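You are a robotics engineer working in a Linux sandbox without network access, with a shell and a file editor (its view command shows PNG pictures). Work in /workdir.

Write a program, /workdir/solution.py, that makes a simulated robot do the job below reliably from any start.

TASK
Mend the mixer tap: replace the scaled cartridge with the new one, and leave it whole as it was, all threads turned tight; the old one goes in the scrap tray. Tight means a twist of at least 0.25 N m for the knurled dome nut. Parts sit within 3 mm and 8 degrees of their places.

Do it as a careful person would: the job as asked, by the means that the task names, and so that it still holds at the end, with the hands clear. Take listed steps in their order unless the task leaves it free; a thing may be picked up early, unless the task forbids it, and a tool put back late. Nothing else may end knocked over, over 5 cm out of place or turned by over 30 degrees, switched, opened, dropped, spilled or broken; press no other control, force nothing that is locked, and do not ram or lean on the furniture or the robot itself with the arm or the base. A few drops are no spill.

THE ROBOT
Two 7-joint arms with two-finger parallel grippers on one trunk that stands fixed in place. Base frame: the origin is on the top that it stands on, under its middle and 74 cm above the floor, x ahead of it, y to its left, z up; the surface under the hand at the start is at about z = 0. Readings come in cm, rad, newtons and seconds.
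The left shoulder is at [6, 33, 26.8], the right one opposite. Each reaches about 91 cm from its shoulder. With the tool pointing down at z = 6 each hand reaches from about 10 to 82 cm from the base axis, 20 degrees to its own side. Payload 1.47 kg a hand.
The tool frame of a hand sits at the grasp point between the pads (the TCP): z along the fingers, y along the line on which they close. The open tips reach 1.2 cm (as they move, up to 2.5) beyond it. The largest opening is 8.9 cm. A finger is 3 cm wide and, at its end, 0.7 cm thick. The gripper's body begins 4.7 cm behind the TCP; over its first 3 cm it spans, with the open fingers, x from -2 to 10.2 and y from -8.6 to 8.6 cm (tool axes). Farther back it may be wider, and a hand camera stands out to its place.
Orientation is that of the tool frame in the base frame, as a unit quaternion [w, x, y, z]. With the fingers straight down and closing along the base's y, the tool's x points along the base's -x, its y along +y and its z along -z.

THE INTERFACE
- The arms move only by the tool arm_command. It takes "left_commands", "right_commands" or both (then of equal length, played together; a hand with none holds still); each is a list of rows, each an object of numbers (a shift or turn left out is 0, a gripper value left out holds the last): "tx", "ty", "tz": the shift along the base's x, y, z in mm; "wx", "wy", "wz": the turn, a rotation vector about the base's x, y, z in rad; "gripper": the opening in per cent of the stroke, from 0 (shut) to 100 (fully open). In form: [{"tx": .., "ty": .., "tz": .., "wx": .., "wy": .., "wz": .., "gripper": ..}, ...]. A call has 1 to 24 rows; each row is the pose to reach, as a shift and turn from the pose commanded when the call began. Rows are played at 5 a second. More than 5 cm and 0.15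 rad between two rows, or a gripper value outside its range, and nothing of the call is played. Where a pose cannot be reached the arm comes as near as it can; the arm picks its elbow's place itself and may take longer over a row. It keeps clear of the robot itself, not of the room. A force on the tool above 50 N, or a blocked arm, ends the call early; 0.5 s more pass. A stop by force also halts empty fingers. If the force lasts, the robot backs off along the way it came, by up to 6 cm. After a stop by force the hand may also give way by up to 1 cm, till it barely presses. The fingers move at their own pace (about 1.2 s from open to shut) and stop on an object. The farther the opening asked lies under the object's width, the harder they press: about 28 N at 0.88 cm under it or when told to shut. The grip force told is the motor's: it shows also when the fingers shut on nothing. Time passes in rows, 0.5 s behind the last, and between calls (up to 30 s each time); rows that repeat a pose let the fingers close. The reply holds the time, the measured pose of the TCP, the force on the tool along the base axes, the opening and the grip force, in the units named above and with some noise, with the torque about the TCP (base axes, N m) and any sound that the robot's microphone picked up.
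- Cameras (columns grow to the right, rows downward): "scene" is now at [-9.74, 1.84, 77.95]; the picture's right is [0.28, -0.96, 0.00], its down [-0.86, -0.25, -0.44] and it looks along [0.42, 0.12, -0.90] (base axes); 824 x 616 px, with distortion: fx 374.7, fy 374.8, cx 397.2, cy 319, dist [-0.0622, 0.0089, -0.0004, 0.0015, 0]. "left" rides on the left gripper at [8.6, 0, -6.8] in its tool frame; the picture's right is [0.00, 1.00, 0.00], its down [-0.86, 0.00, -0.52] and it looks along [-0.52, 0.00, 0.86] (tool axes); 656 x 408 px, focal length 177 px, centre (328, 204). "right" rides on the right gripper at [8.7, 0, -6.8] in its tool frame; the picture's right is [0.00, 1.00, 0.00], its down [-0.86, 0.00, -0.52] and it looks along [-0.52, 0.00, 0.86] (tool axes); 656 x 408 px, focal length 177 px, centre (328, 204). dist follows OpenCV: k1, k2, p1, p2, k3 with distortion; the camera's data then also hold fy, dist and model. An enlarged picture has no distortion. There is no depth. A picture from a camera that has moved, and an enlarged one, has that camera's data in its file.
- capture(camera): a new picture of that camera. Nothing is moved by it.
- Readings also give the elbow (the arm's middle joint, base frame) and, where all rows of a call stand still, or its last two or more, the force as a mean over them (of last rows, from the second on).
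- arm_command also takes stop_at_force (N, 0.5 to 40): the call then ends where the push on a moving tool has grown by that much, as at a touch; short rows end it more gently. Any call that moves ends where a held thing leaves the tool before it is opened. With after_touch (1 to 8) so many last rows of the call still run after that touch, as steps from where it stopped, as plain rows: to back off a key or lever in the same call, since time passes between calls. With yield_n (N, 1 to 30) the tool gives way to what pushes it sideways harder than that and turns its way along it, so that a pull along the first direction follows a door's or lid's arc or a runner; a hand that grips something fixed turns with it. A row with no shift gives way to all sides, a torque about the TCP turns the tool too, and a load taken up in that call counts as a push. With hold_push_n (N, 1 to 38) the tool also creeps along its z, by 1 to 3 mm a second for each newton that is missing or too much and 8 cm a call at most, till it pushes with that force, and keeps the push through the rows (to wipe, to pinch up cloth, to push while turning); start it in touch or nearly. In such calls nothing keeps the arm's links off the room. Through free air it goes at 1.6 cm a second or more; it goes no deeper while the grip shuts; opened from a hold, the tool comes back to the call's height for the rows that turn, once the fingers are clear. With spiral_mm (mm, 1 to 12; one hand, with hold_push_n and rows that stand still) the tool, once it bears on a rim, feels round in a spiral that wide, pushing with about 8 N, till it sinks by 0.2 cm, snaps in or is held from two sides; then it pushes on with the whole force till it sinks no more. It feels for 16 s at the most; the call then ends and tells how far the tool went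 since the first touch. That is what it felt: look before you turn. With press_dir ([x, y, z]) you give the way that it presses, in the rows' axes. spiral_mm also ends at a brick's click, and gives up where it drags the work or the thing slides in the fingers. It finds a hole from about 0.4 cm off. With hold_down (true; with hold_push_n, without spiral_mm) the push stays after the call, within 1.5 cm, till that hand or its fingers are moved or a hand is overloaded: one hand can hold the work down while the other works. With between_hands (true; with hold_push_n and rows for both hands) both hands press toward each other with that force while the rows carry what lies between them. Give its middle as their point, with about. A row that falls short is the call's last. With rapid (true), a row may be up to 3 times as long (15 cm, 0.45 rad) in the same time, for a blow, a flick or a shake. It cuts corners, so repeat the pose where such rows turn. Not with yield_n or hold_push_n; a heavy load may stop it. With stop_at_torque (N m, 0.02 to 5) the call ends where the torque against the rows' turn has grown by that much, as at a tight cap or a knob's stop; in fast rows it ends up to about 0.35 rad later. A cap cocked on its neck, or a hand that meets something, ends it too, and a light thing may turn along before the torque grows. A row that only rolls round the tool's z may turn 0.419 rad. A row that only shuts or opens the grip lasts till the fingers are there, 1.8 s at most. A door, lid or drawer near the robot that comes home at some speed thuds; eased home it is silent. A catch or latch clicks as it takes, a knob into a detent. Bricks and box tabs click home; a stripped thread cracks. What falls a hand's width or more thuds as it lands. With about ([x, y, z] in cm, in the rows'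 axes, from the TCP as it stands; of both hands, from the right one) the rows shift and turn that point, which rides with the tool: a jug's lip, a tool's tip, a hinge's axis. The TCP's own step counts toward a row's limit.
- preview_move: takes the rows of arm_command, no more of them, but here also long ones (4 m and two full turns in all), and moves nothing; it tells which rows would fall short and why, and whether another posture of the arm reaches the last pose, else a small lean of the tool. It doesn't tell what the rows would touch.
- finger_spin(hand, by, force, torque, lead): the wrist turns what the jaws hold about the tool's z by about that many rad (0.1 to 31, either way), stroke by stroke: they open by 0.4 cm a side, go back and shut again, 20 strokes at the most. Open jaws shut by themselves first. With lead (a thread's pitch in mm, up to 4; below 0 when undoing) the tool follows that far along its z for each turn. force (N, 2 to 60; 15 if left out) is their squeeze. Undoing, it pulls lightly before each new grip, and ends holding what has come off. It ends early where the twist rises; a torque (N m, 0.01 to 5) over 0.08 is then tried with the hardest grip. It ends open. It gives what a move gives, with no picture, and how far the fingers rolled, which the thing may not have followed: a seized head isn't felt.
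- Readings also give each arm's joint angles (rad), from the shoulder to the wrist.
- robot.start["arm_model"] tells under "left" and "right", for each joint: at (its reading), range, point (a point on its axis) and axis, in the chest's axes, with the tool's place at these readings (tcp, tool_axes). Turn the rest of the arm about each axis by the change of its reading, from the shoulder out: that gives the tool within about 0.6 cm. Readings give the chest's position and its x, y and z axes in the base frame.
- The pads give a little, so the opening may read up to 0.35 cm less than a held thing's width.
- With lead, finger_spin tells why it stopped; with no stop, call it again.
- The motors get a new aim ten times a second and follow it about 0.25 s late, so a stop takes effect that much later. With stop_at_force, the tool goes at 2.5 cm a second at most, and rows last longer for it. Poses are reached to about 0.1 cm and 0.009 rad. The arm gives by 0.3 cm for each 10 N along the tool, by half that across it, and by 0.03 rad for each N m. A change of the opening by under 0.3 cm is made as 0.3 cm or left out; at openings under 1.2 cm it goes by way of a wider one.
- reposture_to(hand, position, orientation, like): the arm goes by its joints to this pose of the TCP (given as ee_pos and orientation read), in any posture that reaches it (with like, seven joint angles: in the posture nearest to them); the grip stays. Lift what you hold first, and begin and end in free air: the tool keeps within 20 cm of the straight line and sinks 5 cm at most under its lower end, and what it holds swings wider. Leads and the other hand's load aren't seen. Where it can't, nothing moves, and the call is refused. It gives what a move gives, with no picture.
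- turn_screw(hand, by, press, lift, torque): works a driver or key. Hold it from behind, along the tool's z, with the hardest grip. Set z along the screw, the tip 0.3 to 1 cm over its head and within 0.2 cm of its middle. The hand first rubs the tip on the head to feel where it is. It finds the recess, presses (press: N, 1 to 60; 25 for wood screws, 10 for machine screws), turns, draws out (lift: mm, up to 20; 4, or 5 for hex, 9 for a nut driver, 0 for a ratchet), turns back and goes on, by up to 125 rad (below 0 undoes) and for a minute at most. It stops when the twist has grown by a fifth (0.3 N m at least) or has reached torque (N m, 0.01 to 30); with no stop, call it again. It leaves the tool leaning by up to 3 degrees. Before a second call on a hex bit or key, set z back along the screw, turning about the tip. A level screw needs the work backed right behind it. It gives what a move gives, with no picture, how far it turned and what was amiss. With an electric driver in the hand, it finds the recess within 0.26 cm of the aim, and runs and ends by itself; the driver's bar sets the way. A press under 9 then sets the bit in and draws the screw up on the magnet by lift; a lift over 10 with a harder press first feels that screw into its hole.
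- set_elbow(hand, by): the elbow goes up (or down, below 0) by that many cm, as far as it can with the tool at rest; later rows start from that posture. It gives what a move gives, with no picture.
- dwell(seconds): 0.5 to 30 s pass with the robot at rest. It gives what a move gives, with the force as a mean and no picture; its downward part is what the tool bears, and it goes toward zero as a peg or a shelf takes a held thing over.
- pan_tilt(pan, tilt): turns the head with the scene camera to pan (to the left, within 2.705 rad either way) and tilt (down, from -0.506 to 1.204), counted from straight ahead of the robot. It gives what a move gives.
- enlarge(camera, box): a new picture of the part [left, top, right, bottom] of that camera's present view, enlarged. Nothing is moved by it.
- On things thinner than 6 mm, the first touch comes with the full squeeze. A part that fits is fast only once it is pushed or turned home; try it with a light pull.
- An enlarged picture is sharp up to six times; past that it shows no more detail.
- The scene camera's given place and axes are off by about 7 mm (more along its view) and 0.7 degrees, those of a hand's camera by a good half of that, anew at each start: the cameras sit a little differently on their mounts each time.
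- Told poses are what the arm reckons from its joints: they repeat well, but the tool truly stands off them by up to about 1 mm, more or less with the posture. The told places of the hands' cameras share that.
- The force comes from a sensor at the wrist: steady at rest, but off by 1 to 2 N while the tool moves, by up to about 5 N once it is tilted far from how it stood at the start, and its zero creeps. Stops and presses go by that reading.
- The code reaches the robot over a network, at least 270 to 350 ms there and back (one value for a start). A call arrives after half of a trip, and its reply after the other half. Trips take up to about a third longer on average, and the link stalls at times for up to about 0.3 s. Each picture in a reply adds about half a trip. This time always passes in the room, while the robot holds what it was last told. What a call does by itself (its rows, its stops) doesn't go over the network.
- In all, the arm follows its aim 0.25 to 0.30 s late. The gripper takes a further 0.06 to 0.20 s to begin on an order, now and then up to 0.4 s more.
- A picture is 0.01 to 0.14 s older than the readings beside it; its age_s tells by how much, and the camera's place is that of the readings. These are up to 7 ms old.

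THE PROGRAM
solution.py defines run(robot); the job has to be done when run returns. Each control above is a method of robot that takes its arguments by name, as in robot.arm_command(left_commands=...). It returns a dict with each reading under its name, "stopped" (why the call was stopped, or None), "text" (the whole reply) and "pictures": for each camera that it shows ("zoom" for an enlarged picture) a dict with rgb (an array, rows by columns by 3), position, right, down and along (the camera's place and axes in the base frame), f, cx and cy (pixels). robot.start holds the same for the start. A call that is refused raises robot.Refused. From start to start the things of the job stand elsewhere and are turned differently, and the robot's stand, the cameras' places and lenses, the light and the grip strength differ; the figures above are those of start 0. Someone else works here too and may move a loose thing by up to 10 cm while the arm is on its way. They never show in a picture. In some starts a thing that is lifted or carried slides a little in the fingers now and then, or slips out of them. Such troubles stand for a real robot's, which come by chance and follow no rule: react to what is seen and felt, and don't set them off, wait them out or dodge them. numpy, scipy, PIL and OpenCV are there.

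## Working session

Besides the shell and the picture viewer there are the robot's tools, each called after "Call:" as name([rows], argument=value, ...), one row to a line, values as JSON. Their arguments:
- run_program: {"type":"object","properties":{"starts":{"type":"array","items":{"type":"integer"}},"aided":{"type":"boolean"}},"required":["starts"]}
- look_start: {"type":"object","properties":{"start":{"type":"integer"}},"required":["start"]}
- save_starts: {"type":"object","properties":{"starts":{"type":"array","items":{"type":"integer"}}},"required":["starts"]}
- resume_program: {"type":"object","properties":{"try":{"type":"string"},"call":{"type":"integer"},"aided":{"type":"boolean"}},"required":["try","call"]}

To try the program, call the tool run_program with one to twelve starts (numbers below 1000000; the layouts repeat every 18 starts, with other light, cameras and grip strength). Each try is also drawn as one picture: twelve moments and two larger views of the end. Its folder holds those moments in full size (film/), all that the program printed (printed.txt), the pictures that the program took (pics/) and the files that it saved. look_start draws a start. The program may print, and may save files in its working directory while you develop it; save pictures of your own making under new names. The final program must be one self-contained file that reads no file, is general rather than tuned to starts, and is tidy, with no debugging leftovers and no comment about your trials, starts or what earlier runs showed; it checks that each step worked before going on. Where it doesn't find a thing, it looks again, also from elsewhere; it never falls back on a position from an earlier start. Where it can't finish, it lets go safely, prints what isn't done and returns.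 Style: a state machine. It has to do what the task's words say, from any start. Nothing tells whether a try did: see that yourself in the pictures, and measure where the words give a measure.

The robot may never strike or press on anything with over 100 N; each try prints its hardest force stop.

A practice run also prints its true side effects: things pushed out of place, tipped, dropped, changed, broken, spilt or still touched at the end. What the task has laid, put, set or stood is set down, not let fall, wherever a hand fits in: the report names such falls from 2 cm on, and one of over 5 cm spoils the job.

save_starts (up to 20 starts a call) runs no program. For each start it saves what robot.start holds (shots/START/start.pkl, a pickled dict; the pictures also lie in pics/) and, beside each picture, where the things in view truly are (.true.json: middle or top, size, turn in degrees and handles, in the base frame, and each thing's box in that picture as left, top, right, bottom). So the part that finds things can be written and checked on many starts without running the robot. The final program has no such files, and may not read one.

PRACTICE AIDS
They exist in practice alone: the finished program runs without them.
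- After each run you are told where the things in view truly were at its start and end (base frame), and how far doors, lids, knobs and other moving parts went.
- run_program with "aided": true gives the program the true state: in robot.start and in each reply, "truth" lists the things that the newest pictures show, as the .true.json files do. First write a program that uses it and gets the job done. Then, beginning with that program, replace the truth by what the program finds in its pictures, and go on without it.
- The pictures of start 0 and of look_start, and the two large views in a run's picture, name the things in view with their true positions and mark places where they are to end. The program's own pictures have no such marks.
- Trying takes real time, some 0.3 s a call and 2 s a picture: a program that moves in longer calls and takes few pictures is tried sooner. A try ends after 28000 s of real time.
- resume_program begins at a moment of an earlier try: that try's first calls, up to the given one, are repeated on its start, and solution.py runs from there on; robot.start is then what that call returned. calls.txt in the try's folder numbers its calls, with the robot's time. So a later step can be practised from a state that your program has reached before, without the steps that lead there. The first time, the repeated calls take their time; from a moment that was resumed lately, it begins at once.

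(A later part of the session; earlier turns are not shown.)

```bash
cd /workdir && cat src/e_plan.py
```

```text
# ---------------------------------------------------------------- grips

HOVER = 4.5
SPARE_OPENING = 1.8
MOST_LEAN = 1.15


class Grip(NamedTuple):
    """A way to hold a part: the tool's pose in its frame. A square grip is the one for fitting it to the tap."""

    tool: np.ndarray
    width: float
    cost: float = 0.0
    square: bool = False


def grips_at(centre, width, costs, fits=False, frame=np.eye(4)):
    """Grips from all sides on a place of a part; costs are by the turn of the closing line, in degrees."""
    grips = []
    for (yaw, cost), pitch in itertools.product(costs.items(), np.arange(-180, 180, 7.5)):
        towards = shift(*centre) @ frame @ turn(z=np.radians(yaw)) @ DOWN @ turn(y=np.radians(pitch))
        for aside, depth, extra in ((0, 1.0, 0), (0, 0.55, 0.7), (-0.8, 0.55, 1.5), (0.8, 0.55, 1.5)):
            grips.append(Grip(towards @ shift(x=aside, z=depth - tip_reach(width)), width, cost + extra,
                              fits and pitch == 0 and extra == 0 and cost < 2))
    return grips


def cartridge_grips():
    return (grips_at((0, 0, 5.5), 1.0, {90: 0, -90: 0, 0: 0.6, 180: 0.6}, fits=True)
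            + grips_at((0, 0, 1.5), 3.5, dict.fromkeys(range(0, 360, 30), 3.0)))


GRIPS = {"lever": grips_at((0, 0, 1.35), 3.8, {yaw: min(3.0, 0.05 * abs(abs(yaw) - 90)) for yaw in range(-180, 180, 15)},
                           fits=True)
         + grips_at((0, -3.9, 2.6), 2.1, {90: 4.0, -90: 4.0})
         + grips_at((0, -3.9, 2.6), 0.65, {90: 4.0, -90: 4.0}, frame=turn(y=np.pi / 2)),
         "nut": grips_at((0, 0, 1.35), 5.25, dict.fromkeys(range(0, 360, 15), 0.0), fits=True),
         "old": cartridge_grips()}
GRIPS["new"] = GRIPS["old"]


def lean_of(tool):
    return np.arccos(np.clip(-tool[..., 2, 2], -1.0, 1.0))


def clears_ground(tools, width, level=0.0):
    """Whether the hand stays off the ground at some poses, both open and shut on a width."""
    balls = np.r_[finger_balls(width), finger_balls(width + SPARE_OPENING), PALM_BALLS + [0, 0, 0, 0.5]]
    return (tools[..., 2, :3] @ balls[:, :3].T + tools[..., 2, 3:] - balls[:, 3]).min(-1) > level + 0.2


def fits_round(name, grip):
    """Whether the hand can come to a grip and shut with nothing but its pads touching the part."""
    coming = [moved_balls(shift(z=-back), hand_balls(grip.width + SPARE_OPENING)) for back in (0, 1.2, 2.4, 3.6)]
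    balls = moved_balls(grip.tool, np.vstack(coming + [finger_balls(grip.width + 0.4)]))
    return SHAPES[name].gap(balls[:, :3], balls[:, 3]) > 0


def stance(name, grip):
    """The most upright pose in which a part can be set on the ground with a grip, or None."""
    axis, angle = unit(np.cross(grip.tool[:3, 2], [0, 0, -1.0])), lean_of(grip.tool)
    for tilt in np.arange(max(0.0, angle - MOST_LEAN), angle + 0.05, 0.05):
        pose = SHAPES[name].grounded(turn(*axis * tilt))
        if clears_ground(pose @ grip.tool, grip.width):
            return pose
    return None


def level_stance(name, pose):
    """The pose on the ground, upright or lying, that is nearest to a pose."""
    axis = unit(np.cross(pose[:3, 2], [0, 0, 1.0]))
    return SHAPES[name].grounded(turn(*axis * wrapped(tilt_of(pose), np.pi / 2)) @ pose)


# ---------------------------------------------------------------- the room

class Room:
    """What is known of the table and of the things on it, and where a hand may go."""

    def __init__(self, arms):
        self.arms, self.mat, self.poses = arms, Mat(), {}

    def seat(self, name):
        return self.poses["tap"] @ shift(z=SEAT_HEIGHT[name])

    def over_tap(self, pose):
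        return "tap" in self.poses and pose[2, 3] > 7 and np.linalg.norm(pose[:2, 3] - self.poses["tap"][:2, 3]) < 2

    def on_tap(self, name):
        return self.over_tap(self.poses[name])

    def in_tray(self, name):
        middle = carry(inverse(self.poses["tray"]) @ self.poses[name], SHAPES[name].middle)
        return bool((np.abs(middle) < [5.5, 4.5, 4.5]).all())

    def ground(self, places):
        """Some places on the table, raised where they lie on the tap's plate or in the tray."""
        places = np.array(places, float) * [1, 1, 0]
        for name, half, level in (("tap", (7, 6), PLATE_TOP), ("tray", (6, 5), TRAY_FLOOR)):
            if name in self.poses:
                places[(np.abs(carry(inverse(self.poses[name]), places)[:, :2]) < half).all(1), 2] = level
        return places

    def hider(self, *skip):
        """A test of which points the robot and the things but some hide from a view."""
        poses = {**self.poses, **{arm.held: arm.load_pose for arm in self.arms if arm.held}}
        things = [(SHAPES[name], inverse(pose)) for name, pose in poses.items() if name not in skip]
        robot = np.vstack([arm.balls() for arm in self.arms])

        def hidden(view, points):
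            balls = robot[np.linalg.norm(robot[:, :3] - view.eye, axis=1) > robot[:, 3] + 1.5]
            rays, centres = points - view.eye, balls[:, :3] - view.eye
            lengths = np.linalg.norm(rays, axis=1, keepdims=True)
            ahead = rays @ centres.T / lengths
            misses = (centres ** 2).sum(1) - ahead ** 2 + (ahead - np.clip(ahead, 0, lengths)) ** 2
            covers = [(misses < balls[:, 3] ** 2).any(1)] + [solid.entry(view.eye, points) < 1 for solid in CAMERA_MAST]
            return np.any(covers + [shape.hides(carry(into, view.eye), carry(into, points)) for shape, into in things], 0)

        return hidden

    def gap(self, balls, skip=()):
        """The least distance of some balls from the things, and from the wall behind the table."""
        points, radii = balls[:, :3], balls[:, 3]
        gaps = [SHAPES[name].gap(carry(inverse(pose), points), radii)
                for name, pose in self.poses.items() if name not in skip]
        return min(gaps + [(self.mat.room_ahead(points) - radii).min()])

    def robot_gap(self, arm, balls):
        """The least distance of some balls at the end of one arm from the rest of the robot."""
        others = np.vstack([each.foot_balls() if each is arm else each.balls() for each in self.arms])
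        return min([ball_gap(balls, others)] + [(solid.distance(balls[:, :3]) - balls[:, 3]).min() for solid in CAMERA_MAST])

    def strain(self, arm, tool, opening, skip=()):
        """How awkward a pose of the hand is, from 0 up; None where it is out of reach or touches something."""
        fingers, palm = moved_balls(tool, finger_balls(opening)), moved_balls(tool, PALM_BALLS)
        gap = min(self.gap(fingers, skip), self.gap(palm) - 0.5)
        own = self.robot_gap(arm, np.r_[fingers, palm])
        if gap < 0.2 or own < 0.5:
            return None
        joints = arm.posture(tool)
        if joints is None or self.gap(arm.link_balls(joints)) < 0.5:
            return None
        return (max(0, 2.5 - gap) + 0.5 * max(0, 5 - own) + 3 * max(0, abs(joints[6]) - 2.0) + 0.15 * abs(joints[6])
                + 8 * max(0, joints[3] - 2.9) + 4 * max(0, 1.35 - joints[3]))

    def path(self, arm, goal, opening):
        """The poses up and round the arm's foot to over a goal, as low as is clear, and those down to it; or None."""
        start, balls = arm.aim, hand_balls(opening)
        if arm.held:
            balls = np.r_[balls, moved_balls(inverse(arm.hold.tool), SHAPES[arm.held].balls)]
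        ends = []
        for tool, near in ((start, -arm.sense * arm.reading("joint angles")[6]), (goal, 0.0)):
            reach, bearing = arm.polar(tool[:3, 3])
            roll = near + wrapped(yaw_of(tool) - bearing - near)
            ends.append((np.array([reach, bearing, roll]), inverse(standing(*tool[:3, 3], yaw_of(tool))) @ tool))
        (first, first_lean), (last, last_lean) = ends
        length = np.hypot(last[0] - first[0], (last[1] - first[1]) * max(first[0], last[0]))
        angle = abs(last[1:].sum() - first[1:].sum()) + apart(first_lean, last_lean)[1]
        level = []
        for share in np.linspace(0, 1, 2 + int(max(length / 3.0, angle / 0.13))):
            reach, bearing, roll = first + share * (last - first)
            x, y = arm.shoulder[:2] + reach * np.array([np.cos(bearing), np.sin(bearing)])
            level.append(standing(x, y, 0, bearing + roll) @ blend(first_lean, last_lean, share))

        def swept(poses):
            return np.vstack([moved_balls(pose, balls) for pose in poses])

        at_ends = min(0.5, self.gap(swept([start, goal])) - 0.05)
        sweep = swept(level)
        lowest = (8.0 if length > 4 else 3.0) - (sweep[:, 2] - sweep[:, 3]).min()
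        for height in np.arange(max(start[2, 3], goal[2, 3], lowest), 47.0, 1.5):
            raised = sweep + [0, 0, height, 0]
            if self.gap(raised) > min(2.0, max(at_ends, 0.3 * length)) and self.robot_gap(arm, raised) > 0:
                across = [shift(z=height) @ pose for pose in level]
                up, down = straight(start, across[0]), straight(across[-1], goal)
                return (up + across[1:], down) if self.gap(swept(up + down)) >= at_ends else None
        return None

    def free_spots(self, arm, name):
        """Places on the bare mat where an arm can well stand a part and take it up again, near the tap first."""
        places = self.mat.places(2.5, self.poses["tap"][:2, 3], 42)
        options = []
        for place in places[self.mat.margin(places) > 7]:
            column = np.array([[*place[:2], 2, 3.0], [*place[:2], 9, 4.5], [*place[:2], 16, 6.0]])
            gap = min(self.gap(column, [name]), self.robot_gap(arm, column) - 3)
            if gap > 2 and 25 < arm.polar(place)[0] < 60:
                cost = 0.1 * np.linalg.norm(place - place_of(self.poses["tap"])) + 0.6 * max(0, 6 - gap)
                options.append((cost, place))
        return cheapest(options)

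    def tray_spots(self):
        return carry(self.poses["tray"], sorted(grid((0, -1.7, 1.7, -3.4, 3.4), (0, -2.4, 2.4), [TRAY_FLOOR]).tolist(),
                                                key=lambda spot: np.hypot(*spot[:2])))

    def placings(self, arm, name, grip, pose, spots, room):
        """The ways to set a part down on some spots in a stance, with some room round it, as (strain, pose)."""
        hand_yaw = yaw_of(pose @ grip.tool)
        for spot in spots:
            bearing = arm.polar(spot)[1]
            options = []
            for roll in np.radians([0, 30, -30, 60, -60, 90, -90, 120, -120, 145, -145]):
                placed = standing(*spot, bearing + roll - hand_yaw) @ pose
                outline = moved_balls(placed, SHAPES[name].balls)
                outline[:, 2] = np.maximum(outline[:, 2], 1.5)
                if min(self.gap(outline, [name]), self.robot_gap(arm, outline)) > room:
                    strain = self.strain(arm, placed @ grip.tool, grip.width + SPARE_OPENING, [name])
                    if strain is not None and arm.posture(shift(z=6) @ placed @ grip.tool) is not None:
                        options.append((strain, placed))
                if len(options) == 3:
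                    break
            yield from sorted(options, key=lambda option: option[0])

    def seatings(self, arm, name, grip):
        """The ways to fit a part to the tap with a grip, as (strain, pose)."""
        seats = [self.seat(name) @ turn(z=angle) for angle in ALIKE_TURNS[name]]
        for seat in sorted(seats, key=lambda seat: abs(arm.roll(seat @ grip.tool))):
            strain = self.strain(arm, seat @ grip.tool, grip.width + SPARE_OPENING, PARTS)
            if strain is not None:
                yield strain, seat

    def grips(self, arm, name, rate):
        """The grips by which an arm can take a part, the best first; rate(grip) is a further cost, or None."""
        pose, grips = self.poses[name], GRIPS[name]
        tools, widths = pose @ np.array([grip.tool for grip in grips]), np.array([grip.width for grip in grips])
        usable = (lean_of(tools) < MOST_LEAN) & (np.abs(tools[:, 2, 1]) < 0.3 + np.sin(tilt_of(pose)) * self.on_tap(name))
        if name in ("old", "new") and tilt_of(pose) > 0.8:
            usable &= widths > 2
        for width in np.unique(widths):
            usable[widths == width] &= clears_ground(tools[widths == width], width)
        rated = [(rate(grips[i]), i) for i in np.flatnonzero(usable)]
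        rated = sorted((cost + grips[i].cost + 3 * lean_of(tools[i]) + 2 * abs(tools[i, 2, 1]), i)
                       for cost, i in rated if cost is not None)
        waiting = []
        for cost, i in rated:
            while waiting and waiting[0][0] <= cost:
                yield grips[waiting.pop(0)[1]]
            if fits_round(name, grips[i]):
                strain = self.strain(arm, tools[i], grips[i].width + SPARE_OPENING, [name])
                if strain is not None and arm.posture(tools[i] @ shift(z=-HOVER)) is not None:
                    waiting = sorted(waiting + [(cost + strain, i)])
        yield from (grips[i] for _, i in waiting)
```

```bash
cd /workdir && cat dev/job0.py && cat dev/data.py dev/vis.py dev/s1.py dev/s2.py dev/cal0.py dev/f1.py
```

```text
# ---- first aided job (development only)
import pickle
TN={'lever':'tap lever','nut':'knurled dome nut','old':'scaled cartridge','new':'new cartridge','tray':'scrap tray','leaflet':'leaflet'}
np.set_printoptions(precision=2,suppress=True,linewidth=170)
class Job:
    def __init__(s,robot):
        s.link=Link(robot); s.arms=[Arm(s.link,'right'),Arm(s.link,'left')]; s.room=Room(s.arms); s.log=[]; s.truth={}; s.held=None; s.grip=None
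        s.room.mat.add([View(p) for p in robot.start['pictures'].values()])
        s.mount={a.side:inverse(a.pose)@View(robot.start['pictures'][a.side]).told for a in s.arms}
        s.take(robot.start); s.arm=s.arms[0]
    def take(s,r):
        s.raw={t['name']:t for t in r.get('truth',[])}
        for k,n in TN.items():
            if n in s.raw:
                t=s.raw[n]; P=standing(*t['centre'][:2],t['foot_top_z'][0],np.radians(t['yaw']))
                if k=='lever': P=P@shift(y=3.45)
                s.truth[k]=P
    def shot(s,tag,cam,point=None,radius=0):
        if point is None: r=s.link.call('capture',camera=cam); pic=r['pictures'][cam]
        else:
            a=[a for a in s.arms if a.side==cam][0]; l=carry(inverse(a.pose@s.mount[cam]),point)
            hh=max(34,radius*176.7/l[2]); hw=hh*656/408; u=np.clip([328+176.7*l[0]/l[2],204+176.7*l[1]/l[2]],[hw,hh],[656-hw,408-hh])
            r=s.link.call('enlarge',camera=cam,box=[float(v) for v in (u[0]-hw,u[1]-hh,u[0]+hw,u[1]+hh)]); pic=r['pictures']['zoom']
        s.take(r); s.log.append(dict(tag=tag,cam=cam,pic=pic,truth=s.raw,held=s.held,grip=s.grip,now={k:v for k,v in s.link.now.items() if k not in('pictures','truth','arm_model','text')}))
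        return pic
    def say(s,tag):
        a=s.arm; n=s.link.now; ex=[x for x in n['text'].split('\n') if not x.startswith(('t:','left','right','chest','head'))]
        print(f"{n['t']} {tag} p={place_of(a.pose)} yaw={np.degrees(yaw_of(a.pose)):.0f} w={a.opening} F={a.force} {[e[:100] for e in ex]}")
    def go(s,arm,options,opening,then=lambda t:[]):
        load=None if s.held is None or arm is not s.arm else moved_balls(inverse(s.grip),outline_balls(s.held))
        for o in sorted(options,key=lambda o:o[0])[:12]:
            path=s.room.path(arm,o[1],max(opening or 0,arm.opening),load)
            if path is None: print('   no path'); continue
            if not arm.can_follow(path+then(o)): print('   preview no',round(o[0],2),place_of(o[1]),round(np.degrees(yaw_of(o[1]))),arm.verdict[25:150]); continue
            st=arm.play(path,opening)
            if st:
                s.say('STOPPED')
                if s.held: s.inhand('stopped')
                raise Setback(st)
            arm.settle(o[1])
            if apart(arm.pose,o[1])[0]>0.3: s.say('SHORT'); raise Setback('short')
            return o
        raise Setback('no way')
    def opts(s,arm,tools,opening,skip=()):
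        return [(c+extra,t) for extra,t in tools for c in [s.room.strain(arm,t,opening,skip)] if c is not None]
    def seat(s,n): return s.room.poses['tap']@shift(z=SEAT_HEIGHT[n])
    def pick(s,n,targets=None,leans=(0,),skip=()):
        arm=s.arm; w=GRIP_WIDTH[n]+SPARE_OPENING
        for attempt in range(4):
            P=s.room.poses[n]; O=[]
            for i,yaw in enumerate(GRIP_YAWS[n]):
              for lean in leans:
                G=upright_grip(n,yaw,lean); c=s.room.strain(arm,P@G,w,skip=PARTS+('tap',) if P[2,3]>5 else [n])
                if c is None: continue
                if targets is not None:
                    cs=[]
                    for c0,T in targets:
                        c1=s.room.strain(arm,T@G,w,skip=skip)
                        if c1 is not None: cs.append(c0+c1)
                        if len(cs)>3: break
                    if not cs: continue
                    c+=min(cs)
                O.append((c+(0.2*i if n!='nut' else 0)+3*abs(lean),P@G@shift(z=-HOVER),G))
            if not O: return False
            try: _,H,G=s.go(arm,O,w,lambda o:[P@o[2]])
            except Setback as e: print('pick',e); return False
            s.shot('wide '+n,arm.side)
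            s.shot('hover '+n,arm.side,carry(P,[0,0,1.5 if n in('lever','nut') else 3.2]),3.8)
            if apart(P,s.truth[n])[0]>0.3:
                print('MOVED',n,place_of(P),s.raw.get(TN[n])); s.room.poses[n]=s.truth[n]; s.shot('moved','scene'); continue
            st=arm.line(P@G,step=1.0,stop_at_force=6); 
            if st: s.say('bump'); raise Setback('bump')
            arm.grip(0); s.say('gripped '+n); s.held,s.grip=n,G; del s.room.poses[n]
            s.inhand('gripped'); return True
    def fetch(s,n):
        T=[(0,s.seat(n)@turn(z=y)) for y in SYMMETRY[n]]
        for k in range(3):
            if s.pick(n,T,skip=PARTS+('tap',)): return
            print('RELOCATE',n)
            if not s.pick(n,None,leans=(0,-.25,.25,-.45,.45,-.6,.6)): raise Setback('cannot pick '+n)
            s.lift(3); s.park()
        raise Setback('fetch')
    def press(s,force,t):
        a=s.arm; a.play([a.aim]*3); zero=a.force
        a.line(shift(z=-.3)@t,step=0.3,stop_at_force=5); s.say(f'touch dz={a.pose[2,3]-t[2,3]:.2f}')
        for k in range(25):
            felt=a.force-zero
            if felt[2]>force: break
            a.play([shift(*0.012*felt[:2],-np.clip(0.03*(force+2-felt[2]),0.05,0.3))@a.aim]*3); print(f'      push dz={a.pose[2,3]-t[2,3]:.2f} xy={a.pose[:2,3]-t[:2,3]} F={a.force-zero}',[x for x in s.link.now['text'].split('\n') if 'heard' in x or 'stopped' in x])
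        a.play([a.pose]*3); s.say('eased')
    def inhand(s,tag):
        n=s.held; P=s.arm.pose@inverse(s.grip)
        s.shot(tag+' '+n,s.arm.side,carry(P,[0,0,1.5 if n in('lever','nut') else 3.2]),3.8)
        t=s.raw.get(TN[n]); d=place_of(inverse(s.arm.pose)@s.truth[n])-place_of(inverse(s.grip))
        print('    inhand',tag,n,'d(tool)',d,'tilt',t and t['tilt'],'dyaw',round(np.degrees(wrapped(yaw_of(s.truth[n])-yaw_of(P)))),'w',s.arm.opening, 'SLID' if np.abs(d).max()>.2 or (t and t['tilt']>1) else '', t if np.abs(d).max()>.2 else '')
        if s.arm.opening<GRIP_WIDTH[n]-.5:
            s.say('LOST'); s.link.call('dwell',seconds=2); s.shot('lost',s.arm.side); s.shot('lost','scene'); print(s.raw.get(TN[n])); raise Setback('lost')
    def lift(s,h,slow=0):
        a=s.arm; z0=a.aim
        ps=straight(z0,shift(z=slow)@z0,0.3)+straight(shift(z=slow)@z0,shift(z=h)@z0,1.5)
        a.play(ps); s.say('lifted'); s.inhand('lifted')
    def put(s,spots,skip=(),watch=None):
        a=s.arm; n=s.held; O=[]; w=GRIP_WIDTH[n]+SPARE_OPENING
        for c0,P in spots:
            c=s.room.strain(a,P@s.grip,w,skip=skip)
            if c is not None: O.append((c+c0,shift(z=3.5)@P@s.grip,P))
            if len(O)>40: break
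        _,H,P=s.go(a,O,None,lambda o:[o[2]@s.grip]); s.inhand('carried'); s.shot('wide carried '+n,a.side)
        for k in s.room.poses:
            if k in s.truth and k!='old' and apart(s.room.poses[k],s.truth[k])[0]>.5:
                print('MOVED (seen on put)',k,place_of(s.room.poses[k]),s.raw.get(TN[k])); s.room.poses[k]=s.truth[k]
                if k==watch: return False
        a.line(shift(z=1.0)@P@s.grip); a.line(shift(z=-1)@P@s.grip,step=0.3,stop_at_force=4); s.say('down')
        a.grip(w); s.held=None; a.line(a.aim@shift(z=-HOVER)); s.shot('put '+n,a.side,carry(P,[0,0,2]),4.5); s.room.poses[n]=s.truth[n]; print('    put',n,place_of(P),s.raw.get(TN[n])); return True
    def park(s):
        n=s.held; y0=yaw_of(s.room.poses['tap'])
        spots=s.room.free_spots(n,place_of(s.room.poses['tap']),{'lever':y0+np.array([0,np.pi/2,-np.pi/2]),'nut':[yaw_of(s.grip)*-1+s.arm.polar(place_of(s.room.poses['tap']))[1]]}.get(n,y0+np.arange(4)*np.pi/2))
        s.put([o for o in spots if 24<s.arm.polar(place_of(o[1]))[0]<60 and o[1][0,3]>16 and s.room.arms[1].polar(place_of(o[1]))[0]>20])
    def over(s,h):
        a=s.arm; n=s.held
        O=[(c,shift(z=h)@t,t) for y in SYMMETRY[n] for t in [s.seat(n)@turn(z=y)@s.grip] for c in [s.room.strain(a,t,2.8,skip=PARTS+('tap',))] if c is not None]
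        t=s.go(a,O,None)[2]; s.inhand('over'); return t
    def release(s,n,w):
        a=s.arm; a.grip(w); s.held=None; a.line(shift(z=HOVER+1)@a.aim); s.shot('mounted '+n,a.side,carry(s.seat(n),[0,0,2.5]),3.8); s.room.poses[n]=s.truth[n]; print('    mounted',s.raw.get(TN[n]))
    def undo(s):
        a=s.arm; c=place_of(a.aim); b=a.polar(c)[1]; roll=a.roll(a.aim); turned=0
        at=lambda r: standing(c[0],c[1],c[2]+min(0.6,turned*0.15/2/np.pi),b+r)@DOWN
        sweep=lambda r0,r1:[at(r) for r in np.linspace(r0,r1,int(np.ceil(abs(r1-r0)/0.41))+1)[1:]]
        for k in range(10):
            st=a.play(sweep(roll,2.6)); turned+=2.6-roll; s.say(f'stroke {turned:.1f} M={a.reading("moment")}')
            st=a.line(shift(z=0.9)@at(2.6),step=0.1,stop_at_force=6); s.say('pull')
            if not st: return
            a.play([at(2.6)]); a.grip(6.4); a.play(sweep(2.6,-2.6)); a.settle(at(-2.6)); a.grip(0); roll=-2.6
        raise Setback('nut stays')
    def run(s):
        R=s.room
        for a in s.arms[::-1]:
            b=-0.15*np.sign(a.shoulder[1]); t=standing(a.shoulder[0]+27*np.cos(b),a.shoulder[1]+27*np.sin(b),37,b)@DOWN
            p=R.path(a,t,8.9)
            if p is None: print('no survey path',a.side); continue
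            a.play(p); a.settle(t)
        R.mat.add([View(s.shot('survey',c)) for c in ('scene','left','right')])
        for a in s.arms:
            if all(k in s.truth for k in ('new','tray','leaflet')): break
            for d in (1.6,-1.6):
                t=turn(z=d); t=shift(*place_of(a.aim))@standing(0,0,0,a.polar(place_of(a.aim))[1]+d)@DOWN
                p=R.path(a,t,8.9)
                if p: a.play(p); R.mat.add([View(s.shot('survey2',a.side))])
        for k in TN:
            if k in s.truth: R.poses[k]=s.truth[k]
        print('found',list(R.poses),R.mat.limits)
        R.poses['tap']=tap=standing(*R.poses['nut'][:2,3],0,yaw_of(R.poses['lever'])); R.poses['old']=s.seat('old')
        arm,idle=s.arms
        work=np.array([place_of(R.poses[k]) for k in ('tap','new','tray')])
        s.go(idle,[(c-0.1*min(45,np.linalg.norm(work[:,:2]-t[:2,3],axis=1).min()),t) for b in np.radians(np.arange(-30,121,15)) for r in (27,40) for t in [standing(6+r*np.cos(b),33+r*np.sin(b),38,b)@DOWN] for c in [R.strain(idle,t,8.9,least=5)] if c is not None],None)
        for roll in (-1.9,0,1.9):
            b=arm.polar(place_of(tap))[1]
            O=s.opts(arm,[(abs(d),standing(*tap[:2,3],23,b+roll+d)@DOWN) for d in (0,.3,-.3,.6,-.6)],8.9)
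            s.go(arm,O,8.9); s.shot('tap plate',arm.side,carry(tap,[0,0,4]),10); s.shot('tap dots',arm.side,carry(tap,[0,-1,15]),3.5)
        s.pick('lever'); s.lift(4,2.1); s.park()
        s.pick('nut')
        s.undo()
        s.inhand('undone'); s.lift(4.6); s.park()
        def tray_spots():
            tr=R.poses['tray']
            return sorted([(0.3*np.hypot(x,y),standing(*carry(tr,[x,y,TRAY_FLOOR]),yaw)) for x in (0,-2,2,-3.4,3.4) for y in (0,-2.4,2.4) for yaw in np.arange(6)*np.pi/3],key=lambda o:o[0])
        if not s.pick('old',tray_spots(),skip=['tray']): 
            print('LEANING old'); s.pick('old',tray_spots(),skip=['tray'],leans=(-.25,.25,-.45,.45))
        s.lift(5,1.8)
        for k in range(3):
            if s.put(tray_spots(),skip=['tray'],watch='tray'): break
        print('    tray now',s.raw.get('scrap tray'))
        s.fetch('new'); s.lift(3); t=s.over(4.2); s.press(25,t)
        s.inhand('seated'); s.release('new',2.8)
        s.fetch('nut'); s.lift(3); t=s.over(5.6)
        arm.line(shift(z=-.3)@t,step=0.4,stop_at_force=4); s.say(f'touch dz={arm.pose[2,3]-t[2,3]:.2f}')
        for i in range(6):
            r=s.link.call('finger_spin',hand=arm.side,by=31,force=40,lead=1.5,torque=0.45); arm.aim=arm.pose; s.say(f'spin dz={arm.pose[2,3]-t[2,3]:.2f}')
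            s.shot('spun',arm.side,carry(s.seat('nut'),[0,0,1.5]),3.8); print('      ',s.raw.get(TN['nut']))
            if r['stopped']: break
        s.release('nut',7)
        s.fetch('lever'); s.lift(3); t=s.over(2.8); s.press(36,t)
        s.inhand('seated')
        st=arm.line(shift(z=.3)@arm.aim,step=0.1,stop_at_force=3); s.say('tug'); 
        s.release('lever',5.6); print('DONE')
def run(robot):
    j=Job(robot)
    try: j.run()
    except Exception as e:
        import traceback; print('SETBACK',traceback.format_exc()[-500:])
    finally: pickle.dump(j.log,open('log.pkl','wb')); print('\n'*1500)
# datasets for offline checks
import json,pickle,glob,sys,os,numpy as np
def load(*names):
    g={}
    for n in names: exec(compile(open(f'/workdir/src/{n}.py').read(),n,'exec'),g)
    return g
TN={'lever':'tap lever','nut':'knurled dome nut','old':'scaled cartridge','new':'new cartridge','tray':'scrap tray','leaflet':'leaflet'}
def st(x,y,z,yaw):
    c,s=np.cos(yaw),np.sin(yaw); return np.array([[c,-s,0,x],[s,c,0,y],[0,0,1,z],[0,0,0,1.]])
def poses(raw):
    out={}
    for k,n in TN.items():
        if n in raw:
            t=raw[n]; P=st(*t['centre'][:2],t['foot_top_z'][0],np.radians(t['yaw']))
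            if k=='lever': P=P@st(0,3.45,0,0)
            out[k]=P
    return out
TRAYS={4:None}
def layout(s):
    s%=18; th={}
    for f in glob.glob(f'/workdir/shots/{s}/pics/*.true.json'):
        for t in json.load(open(f))['things']: th[t['name']]=t
    P=poses(th); P['tap']=st(*P['nut'][:2,3],0,np.radians(th['tap lever']['yaw']))
    if s==14: P['tray']=st(44.7,-34.5,0,np.radians(-51))
    return P
def shot(s): return pickle.load(open(f'/workdir/shots/{s}/start.pkl','rb'))
def log(r): return pickle.load(open(f'/workdir/runs/{r}/log.pkl','rb'))
import sys; sys.path.insert(0,'/workdir/dev')
from data import *
globals().update(load('a_geom','b_arm','c_parts','d_vision'))
np.set_printoptions(precision=2,suppress=True,linewidth=190,legacy='1.25')
def tool_of(now,side='right'):
    P=shift(*now[side+'_ee_pos']); P[:3,:3]=Rotation.from_quat(np.roll(now[side+'_orientation'],-1)).as_matrix(); return P
def ball_hides(balls,eye,points):
    d=points-eye; c=balls[:,:3]-eye; t=np.clip(d@c.T/(d*d).sum(1)[:,None],0,1)
    return (((t[...,None]*d[:,None]-c)**2).sum(-1)<balls[:,3]**2).any(1)
def hider(things):
    def hidden(view,pts):
        h=ball_hides(view.robot,view.eye,pts)
        for n,P in things.items(): h|=SHAPES[n].hides(carry(inverse(P),view.eye),carry(inverse(P),pts))
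        return h
    return hidden
def draw(view,items,hidden=lambda v,p:np.zeros(len(p),bool),k=1.0,text=''):
    im=cv2.resize(np.ascontiguousarray(view.rgb[...,::-1]),None,fx=k,fy=k,interpolation=cv2.INTER_CUBIC)
    for n,P in items:
        sh=SHAPES[n] if isinstance(n,str) else n
        p,t=sh.edges(carry(inverse(P),view.eye)); p=carry(P,p); t=t@P[:3,:3].T
        if not len(p): continue
        ok=~hidden(view,p)
        for u in view.project(p[ok]): cv2.circle(im,tuple(np.round(((u+.5)*k-.5)*16).astype(int).clip(-30000,30000)),int(16*1.2),(0,255,255),-1,cv2.LINE_AA,4)
    cv2.putText(im,text,(3,13),cv2.FONT_HERSHEY_SIMPLEX,0.45,(255,0,255),1)
    return im
def sheet(ims,cols,out='/workdir/dev/m.png',w=None):
    w=w or ims[0].shape[1]; ims=[cv2.resize(i,(w,int(w*i.shape[0]/i.shape[1])),interpolation=cv2.INTER_AREA) for i in ims]
    h=max(i.shape[0] for i in ims); ims=[np.pad(i,((0,h-i.shape[0]),(0,0),(0,0))) for i in ims]
    while len(ims)%cols: ims.append(np.zeros_like(ims[0]))
    cv2.imwrite(out,np.vstack([np.hstack(ims[k:k+cols]) for k in range(0,len(ims),cols)]))
from vis import *
import time
class L: pass
def robot_balls(now,model):
    l=L(); l.now=model; arms=[Arm(l,s) for s in ('left','right')]; l.now=now; B=[]
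    B=[a.balls() for a in arms]
    return np.vstack(B)
def mkview(pic,B,C=np.eye(4)):
    v=View(pic,C); v.robot=B[np.linalg.norm(B[:,:3]-v.eye,axis=1)>B[:,3]+1.5]; return v
def hider2(things):
    h=hider(things)
    return lambda v,p: h(v,p)|np.any([s.entry(v.eye,p)<1 for s in CAMERA_MAST],0)
if __name__=='__main__':
  ims=[]
  for s in map(int,sys.argv[1:]):
    d=shot(s); lay=layout(s); lay['whole']=lay['tap']; B=robot_balls(d,d); V={c:mkview(p,B) for c,p in d['pictures'].items()}; mat=Mat()
    for v in V.values(): mat.add(v)
    known={}
    for n,step in (('leaflet',2),('whole',1),('tray',1),('new',.5)):
        out=[]; sh=SHAPES[n]; h=hider2(known); t0=time.time(); best=(0,None)
        for c,v in V.items():
            S=Search(v,h); G=S.guesses(sh,UPRIGHT[n],mat.places(step),step,4); o=[]
            for sc,P in G[:3]:
                f=Fit(sh,[v],P,np.array([step,step,.3,0,0,.1]),h)
                e=np.linalg.norm(f.pose[:2,3]-lay[n][:2,3]) if n in lay else -1; dy=np.degrees(wrapped(yaw_of(f.pose)-yaw_of(lay[n]),np.pi if n in('tray','new') else 2*np.pi)) if n in lay else 0
                o.append(f'{sc:.2f}/{f.support:.2f}'+(f'*[{e:.1f},{dy:.0f}]' if e<3 else ''))
                if sc>best[0]: best=(sc,f.pose)
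            out.append(c[0]+': '+' '.join(o))
        if best[0]>.3: known[n]=best[1]
        print(s,n,' | '.join(out),round(time.time()-t0,1))
    for c,v in V.items():
        im=draw(v,known.items(),text=str(s)); im[Search(v,hider2({})).open<.5]//=2; ims.append(im)
  sheet(ims[:12],3,w=640)
from s1 import *
cal=pickle.load(open('/workdir/dev/cal0.pkl','rb')); ims=[]
EX={}
for r in sys.argv[1:]:
    C,T=cal[r]; s=int(r.split('start')[1]); d=shot(s); L=log(r); mat=Mat()
    for e in L[:3]: mat.add(View(e['pic']))
    last={}
    for i,e in enumerate(L):
        last.update(e['truth'])
        if not (e['tag'].startswith('wide') or e['tag'] in('lost','moved')) or e['pic']['f']>400: continue
        last.update(e['truth']); last.update(EX.get((r,i),{})); e['truth']=dict(last); tr=poses(e['truth']); v=mkview(e['pic'],robot_balls(e['now'],d),C if e['cam']=='right' else np.eye(4))
        for n in ('lever','nut','old'):
            if n not in tr or n==e['held'] and e['tag']!='lost' or tr[n][2,3]>2: continue
            t=e['truth'][TN[n]]; things={k:p for k,p in tr.items() if k!=n}; things['tap']=T; h=hider2(things); sh=SHAPES[n]; t0=time.time()
            c=np.array([t['centre']]); 
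            if not v.shows(v.project(c),5)[0] or h(v,c)[0]: continue
            S=Search(v,h); G=S.guesses(sh,UPRIGHT[n]+TOPPLED[n],mat.places(.5),.5,8); o=[]
            for sc,P in G[:6]:
                f=Fit(sh,[v],P,np.array([.5,.5,.1,.03,.03,.1]),h); er=np.linalg.norm(carry(f.pose,sh.middle)[:2]-t['centre'][:2])
                o.append(f'{sc:.2f}/{f.support:.2f}/t{np.degrees(tilt_of(P)):.0f}'+(f'*[{er:.1f}]' if er<3 else ''))
            im=draw(v,[(n,P) for sc,P in G[:3]],text=f'{r} {i} {n}'); im[S.open<.5]//=2; ims.append(im)
            print(r[4:],i,e['tag'],e['cam'][0],n,t['tilt'],f"sc{v.scale(place_of(tr[n])):.0f}",' '.join(o),round(time.time()-t0,1))
sheet(ims[:12],3,w=640)
# calibrate logged runs with dots+bolts (blob based), for model measuring
import sys; sys.path.insert(0,'dev')
from data import *
globals().update(load('a_geom','b_arm','c_parts','d_vision'))
np.set_printoptions(precision=3,suppress=True,linewidth=170)
def blobs(mask,amin):
    n,lab,st,c=cv2.connectedComponentsWithStats(mask.astype(np.uint8))
    return [(c[i]+0.0,st[i]) for i in range(1,n) if st[i,4]>amin]
out={}
for r in ('013_start3','013_start14','014_start5','014_start10','014_start12'):
    T=layout(int(r.split('start')[1]))['tap']; obs=[]
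    for e in log(r):
        if not e['tag'].startswith('tap'): continue
        v=View(e['pic']); im=v.rgb.astype(float)
        if 'dots' in e['tag']:
            for k,(m,g) in enumerate((((im[...,0]>1.8*im[...,1])&(im[...,0]>90),[-.4,.4,15]),((im[...,2]>1.4*im[...,0])&(im[...,2]>im[...,0]+35),[.4,.4,15]))):
                u=v.project(carry(T,g)); b=min(blobs(m,300),key=lambda b:np.linalg.norm(b[0]-u)); obs.append((v,k,b[0]))
        else:
            g=im.mean(2)
            for k,(sx,sy) in enumerate(((1,1),(1,-1),(-1,1),(-1,-1))):
                u=v.project(carry(T,[sx*5.6,sy*4.6,1.3])); x0,y0=int(u[0])-25,int(u[1])-25
                if x0<0 or y0<0 or y0+50>408: continue
                w=g[y0:y0+50,x0:x0+50]; md=np.median(w)
                bs=[b for b in blobs(w>md+0.5*(w.max()-md),40) if b[1][0]>0 and b[1][1]>0 and b[1][0]+b[1][2]<50 and b[1][1]+b[1][3]<50 and b[1][4]>0.6*b[1][2]*b[1][3]]
                if len(bs)==1: obs.append((v,2+k,bs[0][0]+[x0,y0]))
    P=np.array([[-.4,.4,15.04],[.4,.4,15.04],[5.6,4.6,1.3],[5.6,-4.6,1.3],[-5.6,4.6,1.3],[-5.6,-4.6,1.3]])
    def res(x):
        C=shift(*x[:3])@turn(*x[3:6]); Q=carry(T@standing(x[6],x[7],0,x[8]),P); o=[]
        for v,k,u in obs:
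            v.correct(C); o.append((v.project(Q[k])-u)/v.focal*np.linalg.norm(v.eye-Q[k])*10)
        return np.concatenate(o+[[x[8]*300]])
    f=least_squares(res,np.zeros(9),loss='soft_l1',f_scale=.1); x=f.x
    print(r,len(obs),x,'rms mm',np.sqrt((f.fun**2).mean()).round(2))
    out[r]=(shift(*x[:3])@turn(*x[3:6]),T@standing(x[6],x[7],0,x[8]))
pickle.dump(out,open('dev/cal0.pkl','wb'))
from vis import *
import time
cal=pickle.load(open('/workdir/dev/cal0.pkl','rb')); rng=np.random.default_rng(1); ims=[]
for r,(C,T) in cal.items():
    for i,e in enumerate(log(r)):
        w=e['tag'].split()
        if w[0] not in('hover','put','lifted','over','carried','gripped','mounted'): continue
        n=w[1]; tr=poses(e['truth'])
        if n not in tr: continue
        tool=tool_of(e['now']); v=View(e['pic'],C,moved_balls(tool,finger_balls(e['now']['right_grip_width'])))
        P=tr[n]; things={k:p for k,p in tr.items() if k not in(n,'tray')}; things['tap']=T; h=hider(things)
        if w[0] in('hover','put','mounted'):
            fr=None; sp=np.array([.4,.4,.03,0,0,0 if n=='nut' else .1]); 
            if P[2,3]>5: sp=np.array([.1,.1,.3,0.02,0.02,0 if n=='nut' else .08])
            f0=shift(*carry(P,SHAPES[n].middle))
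        else: fr=f0=tool@shift(z=1.3); sp=np.array([.25,.04,.25,0.01,.08,.05 if n=='lever' else 0.0])
        out=[]; t0=time.time()
        for k in range(3):
            f=Fit(SHAPES[n],[v],moved(P,sp*rng.normal(size=6)*(k>0),f0),sp,h,fr); d=inverse(P)@f.pose
            out.append(f"{carry(f.pose,SHAPES[n].middle)-carry(P,SHAPES[n].middle)} {np.degrees(rotvec_of(d)).round(0)} {f.support:.2f}")
        print(r[4:],i,e['tag'],f.count,'|'.join(out),round((time.time()-t0)/3,2))
        if r==sys.argv[1] and w[0] in('hover','over','put'): ims.append(draw(v,[(n,f.pose)],h,text=e['tag']))
sheet(ims,3)
```

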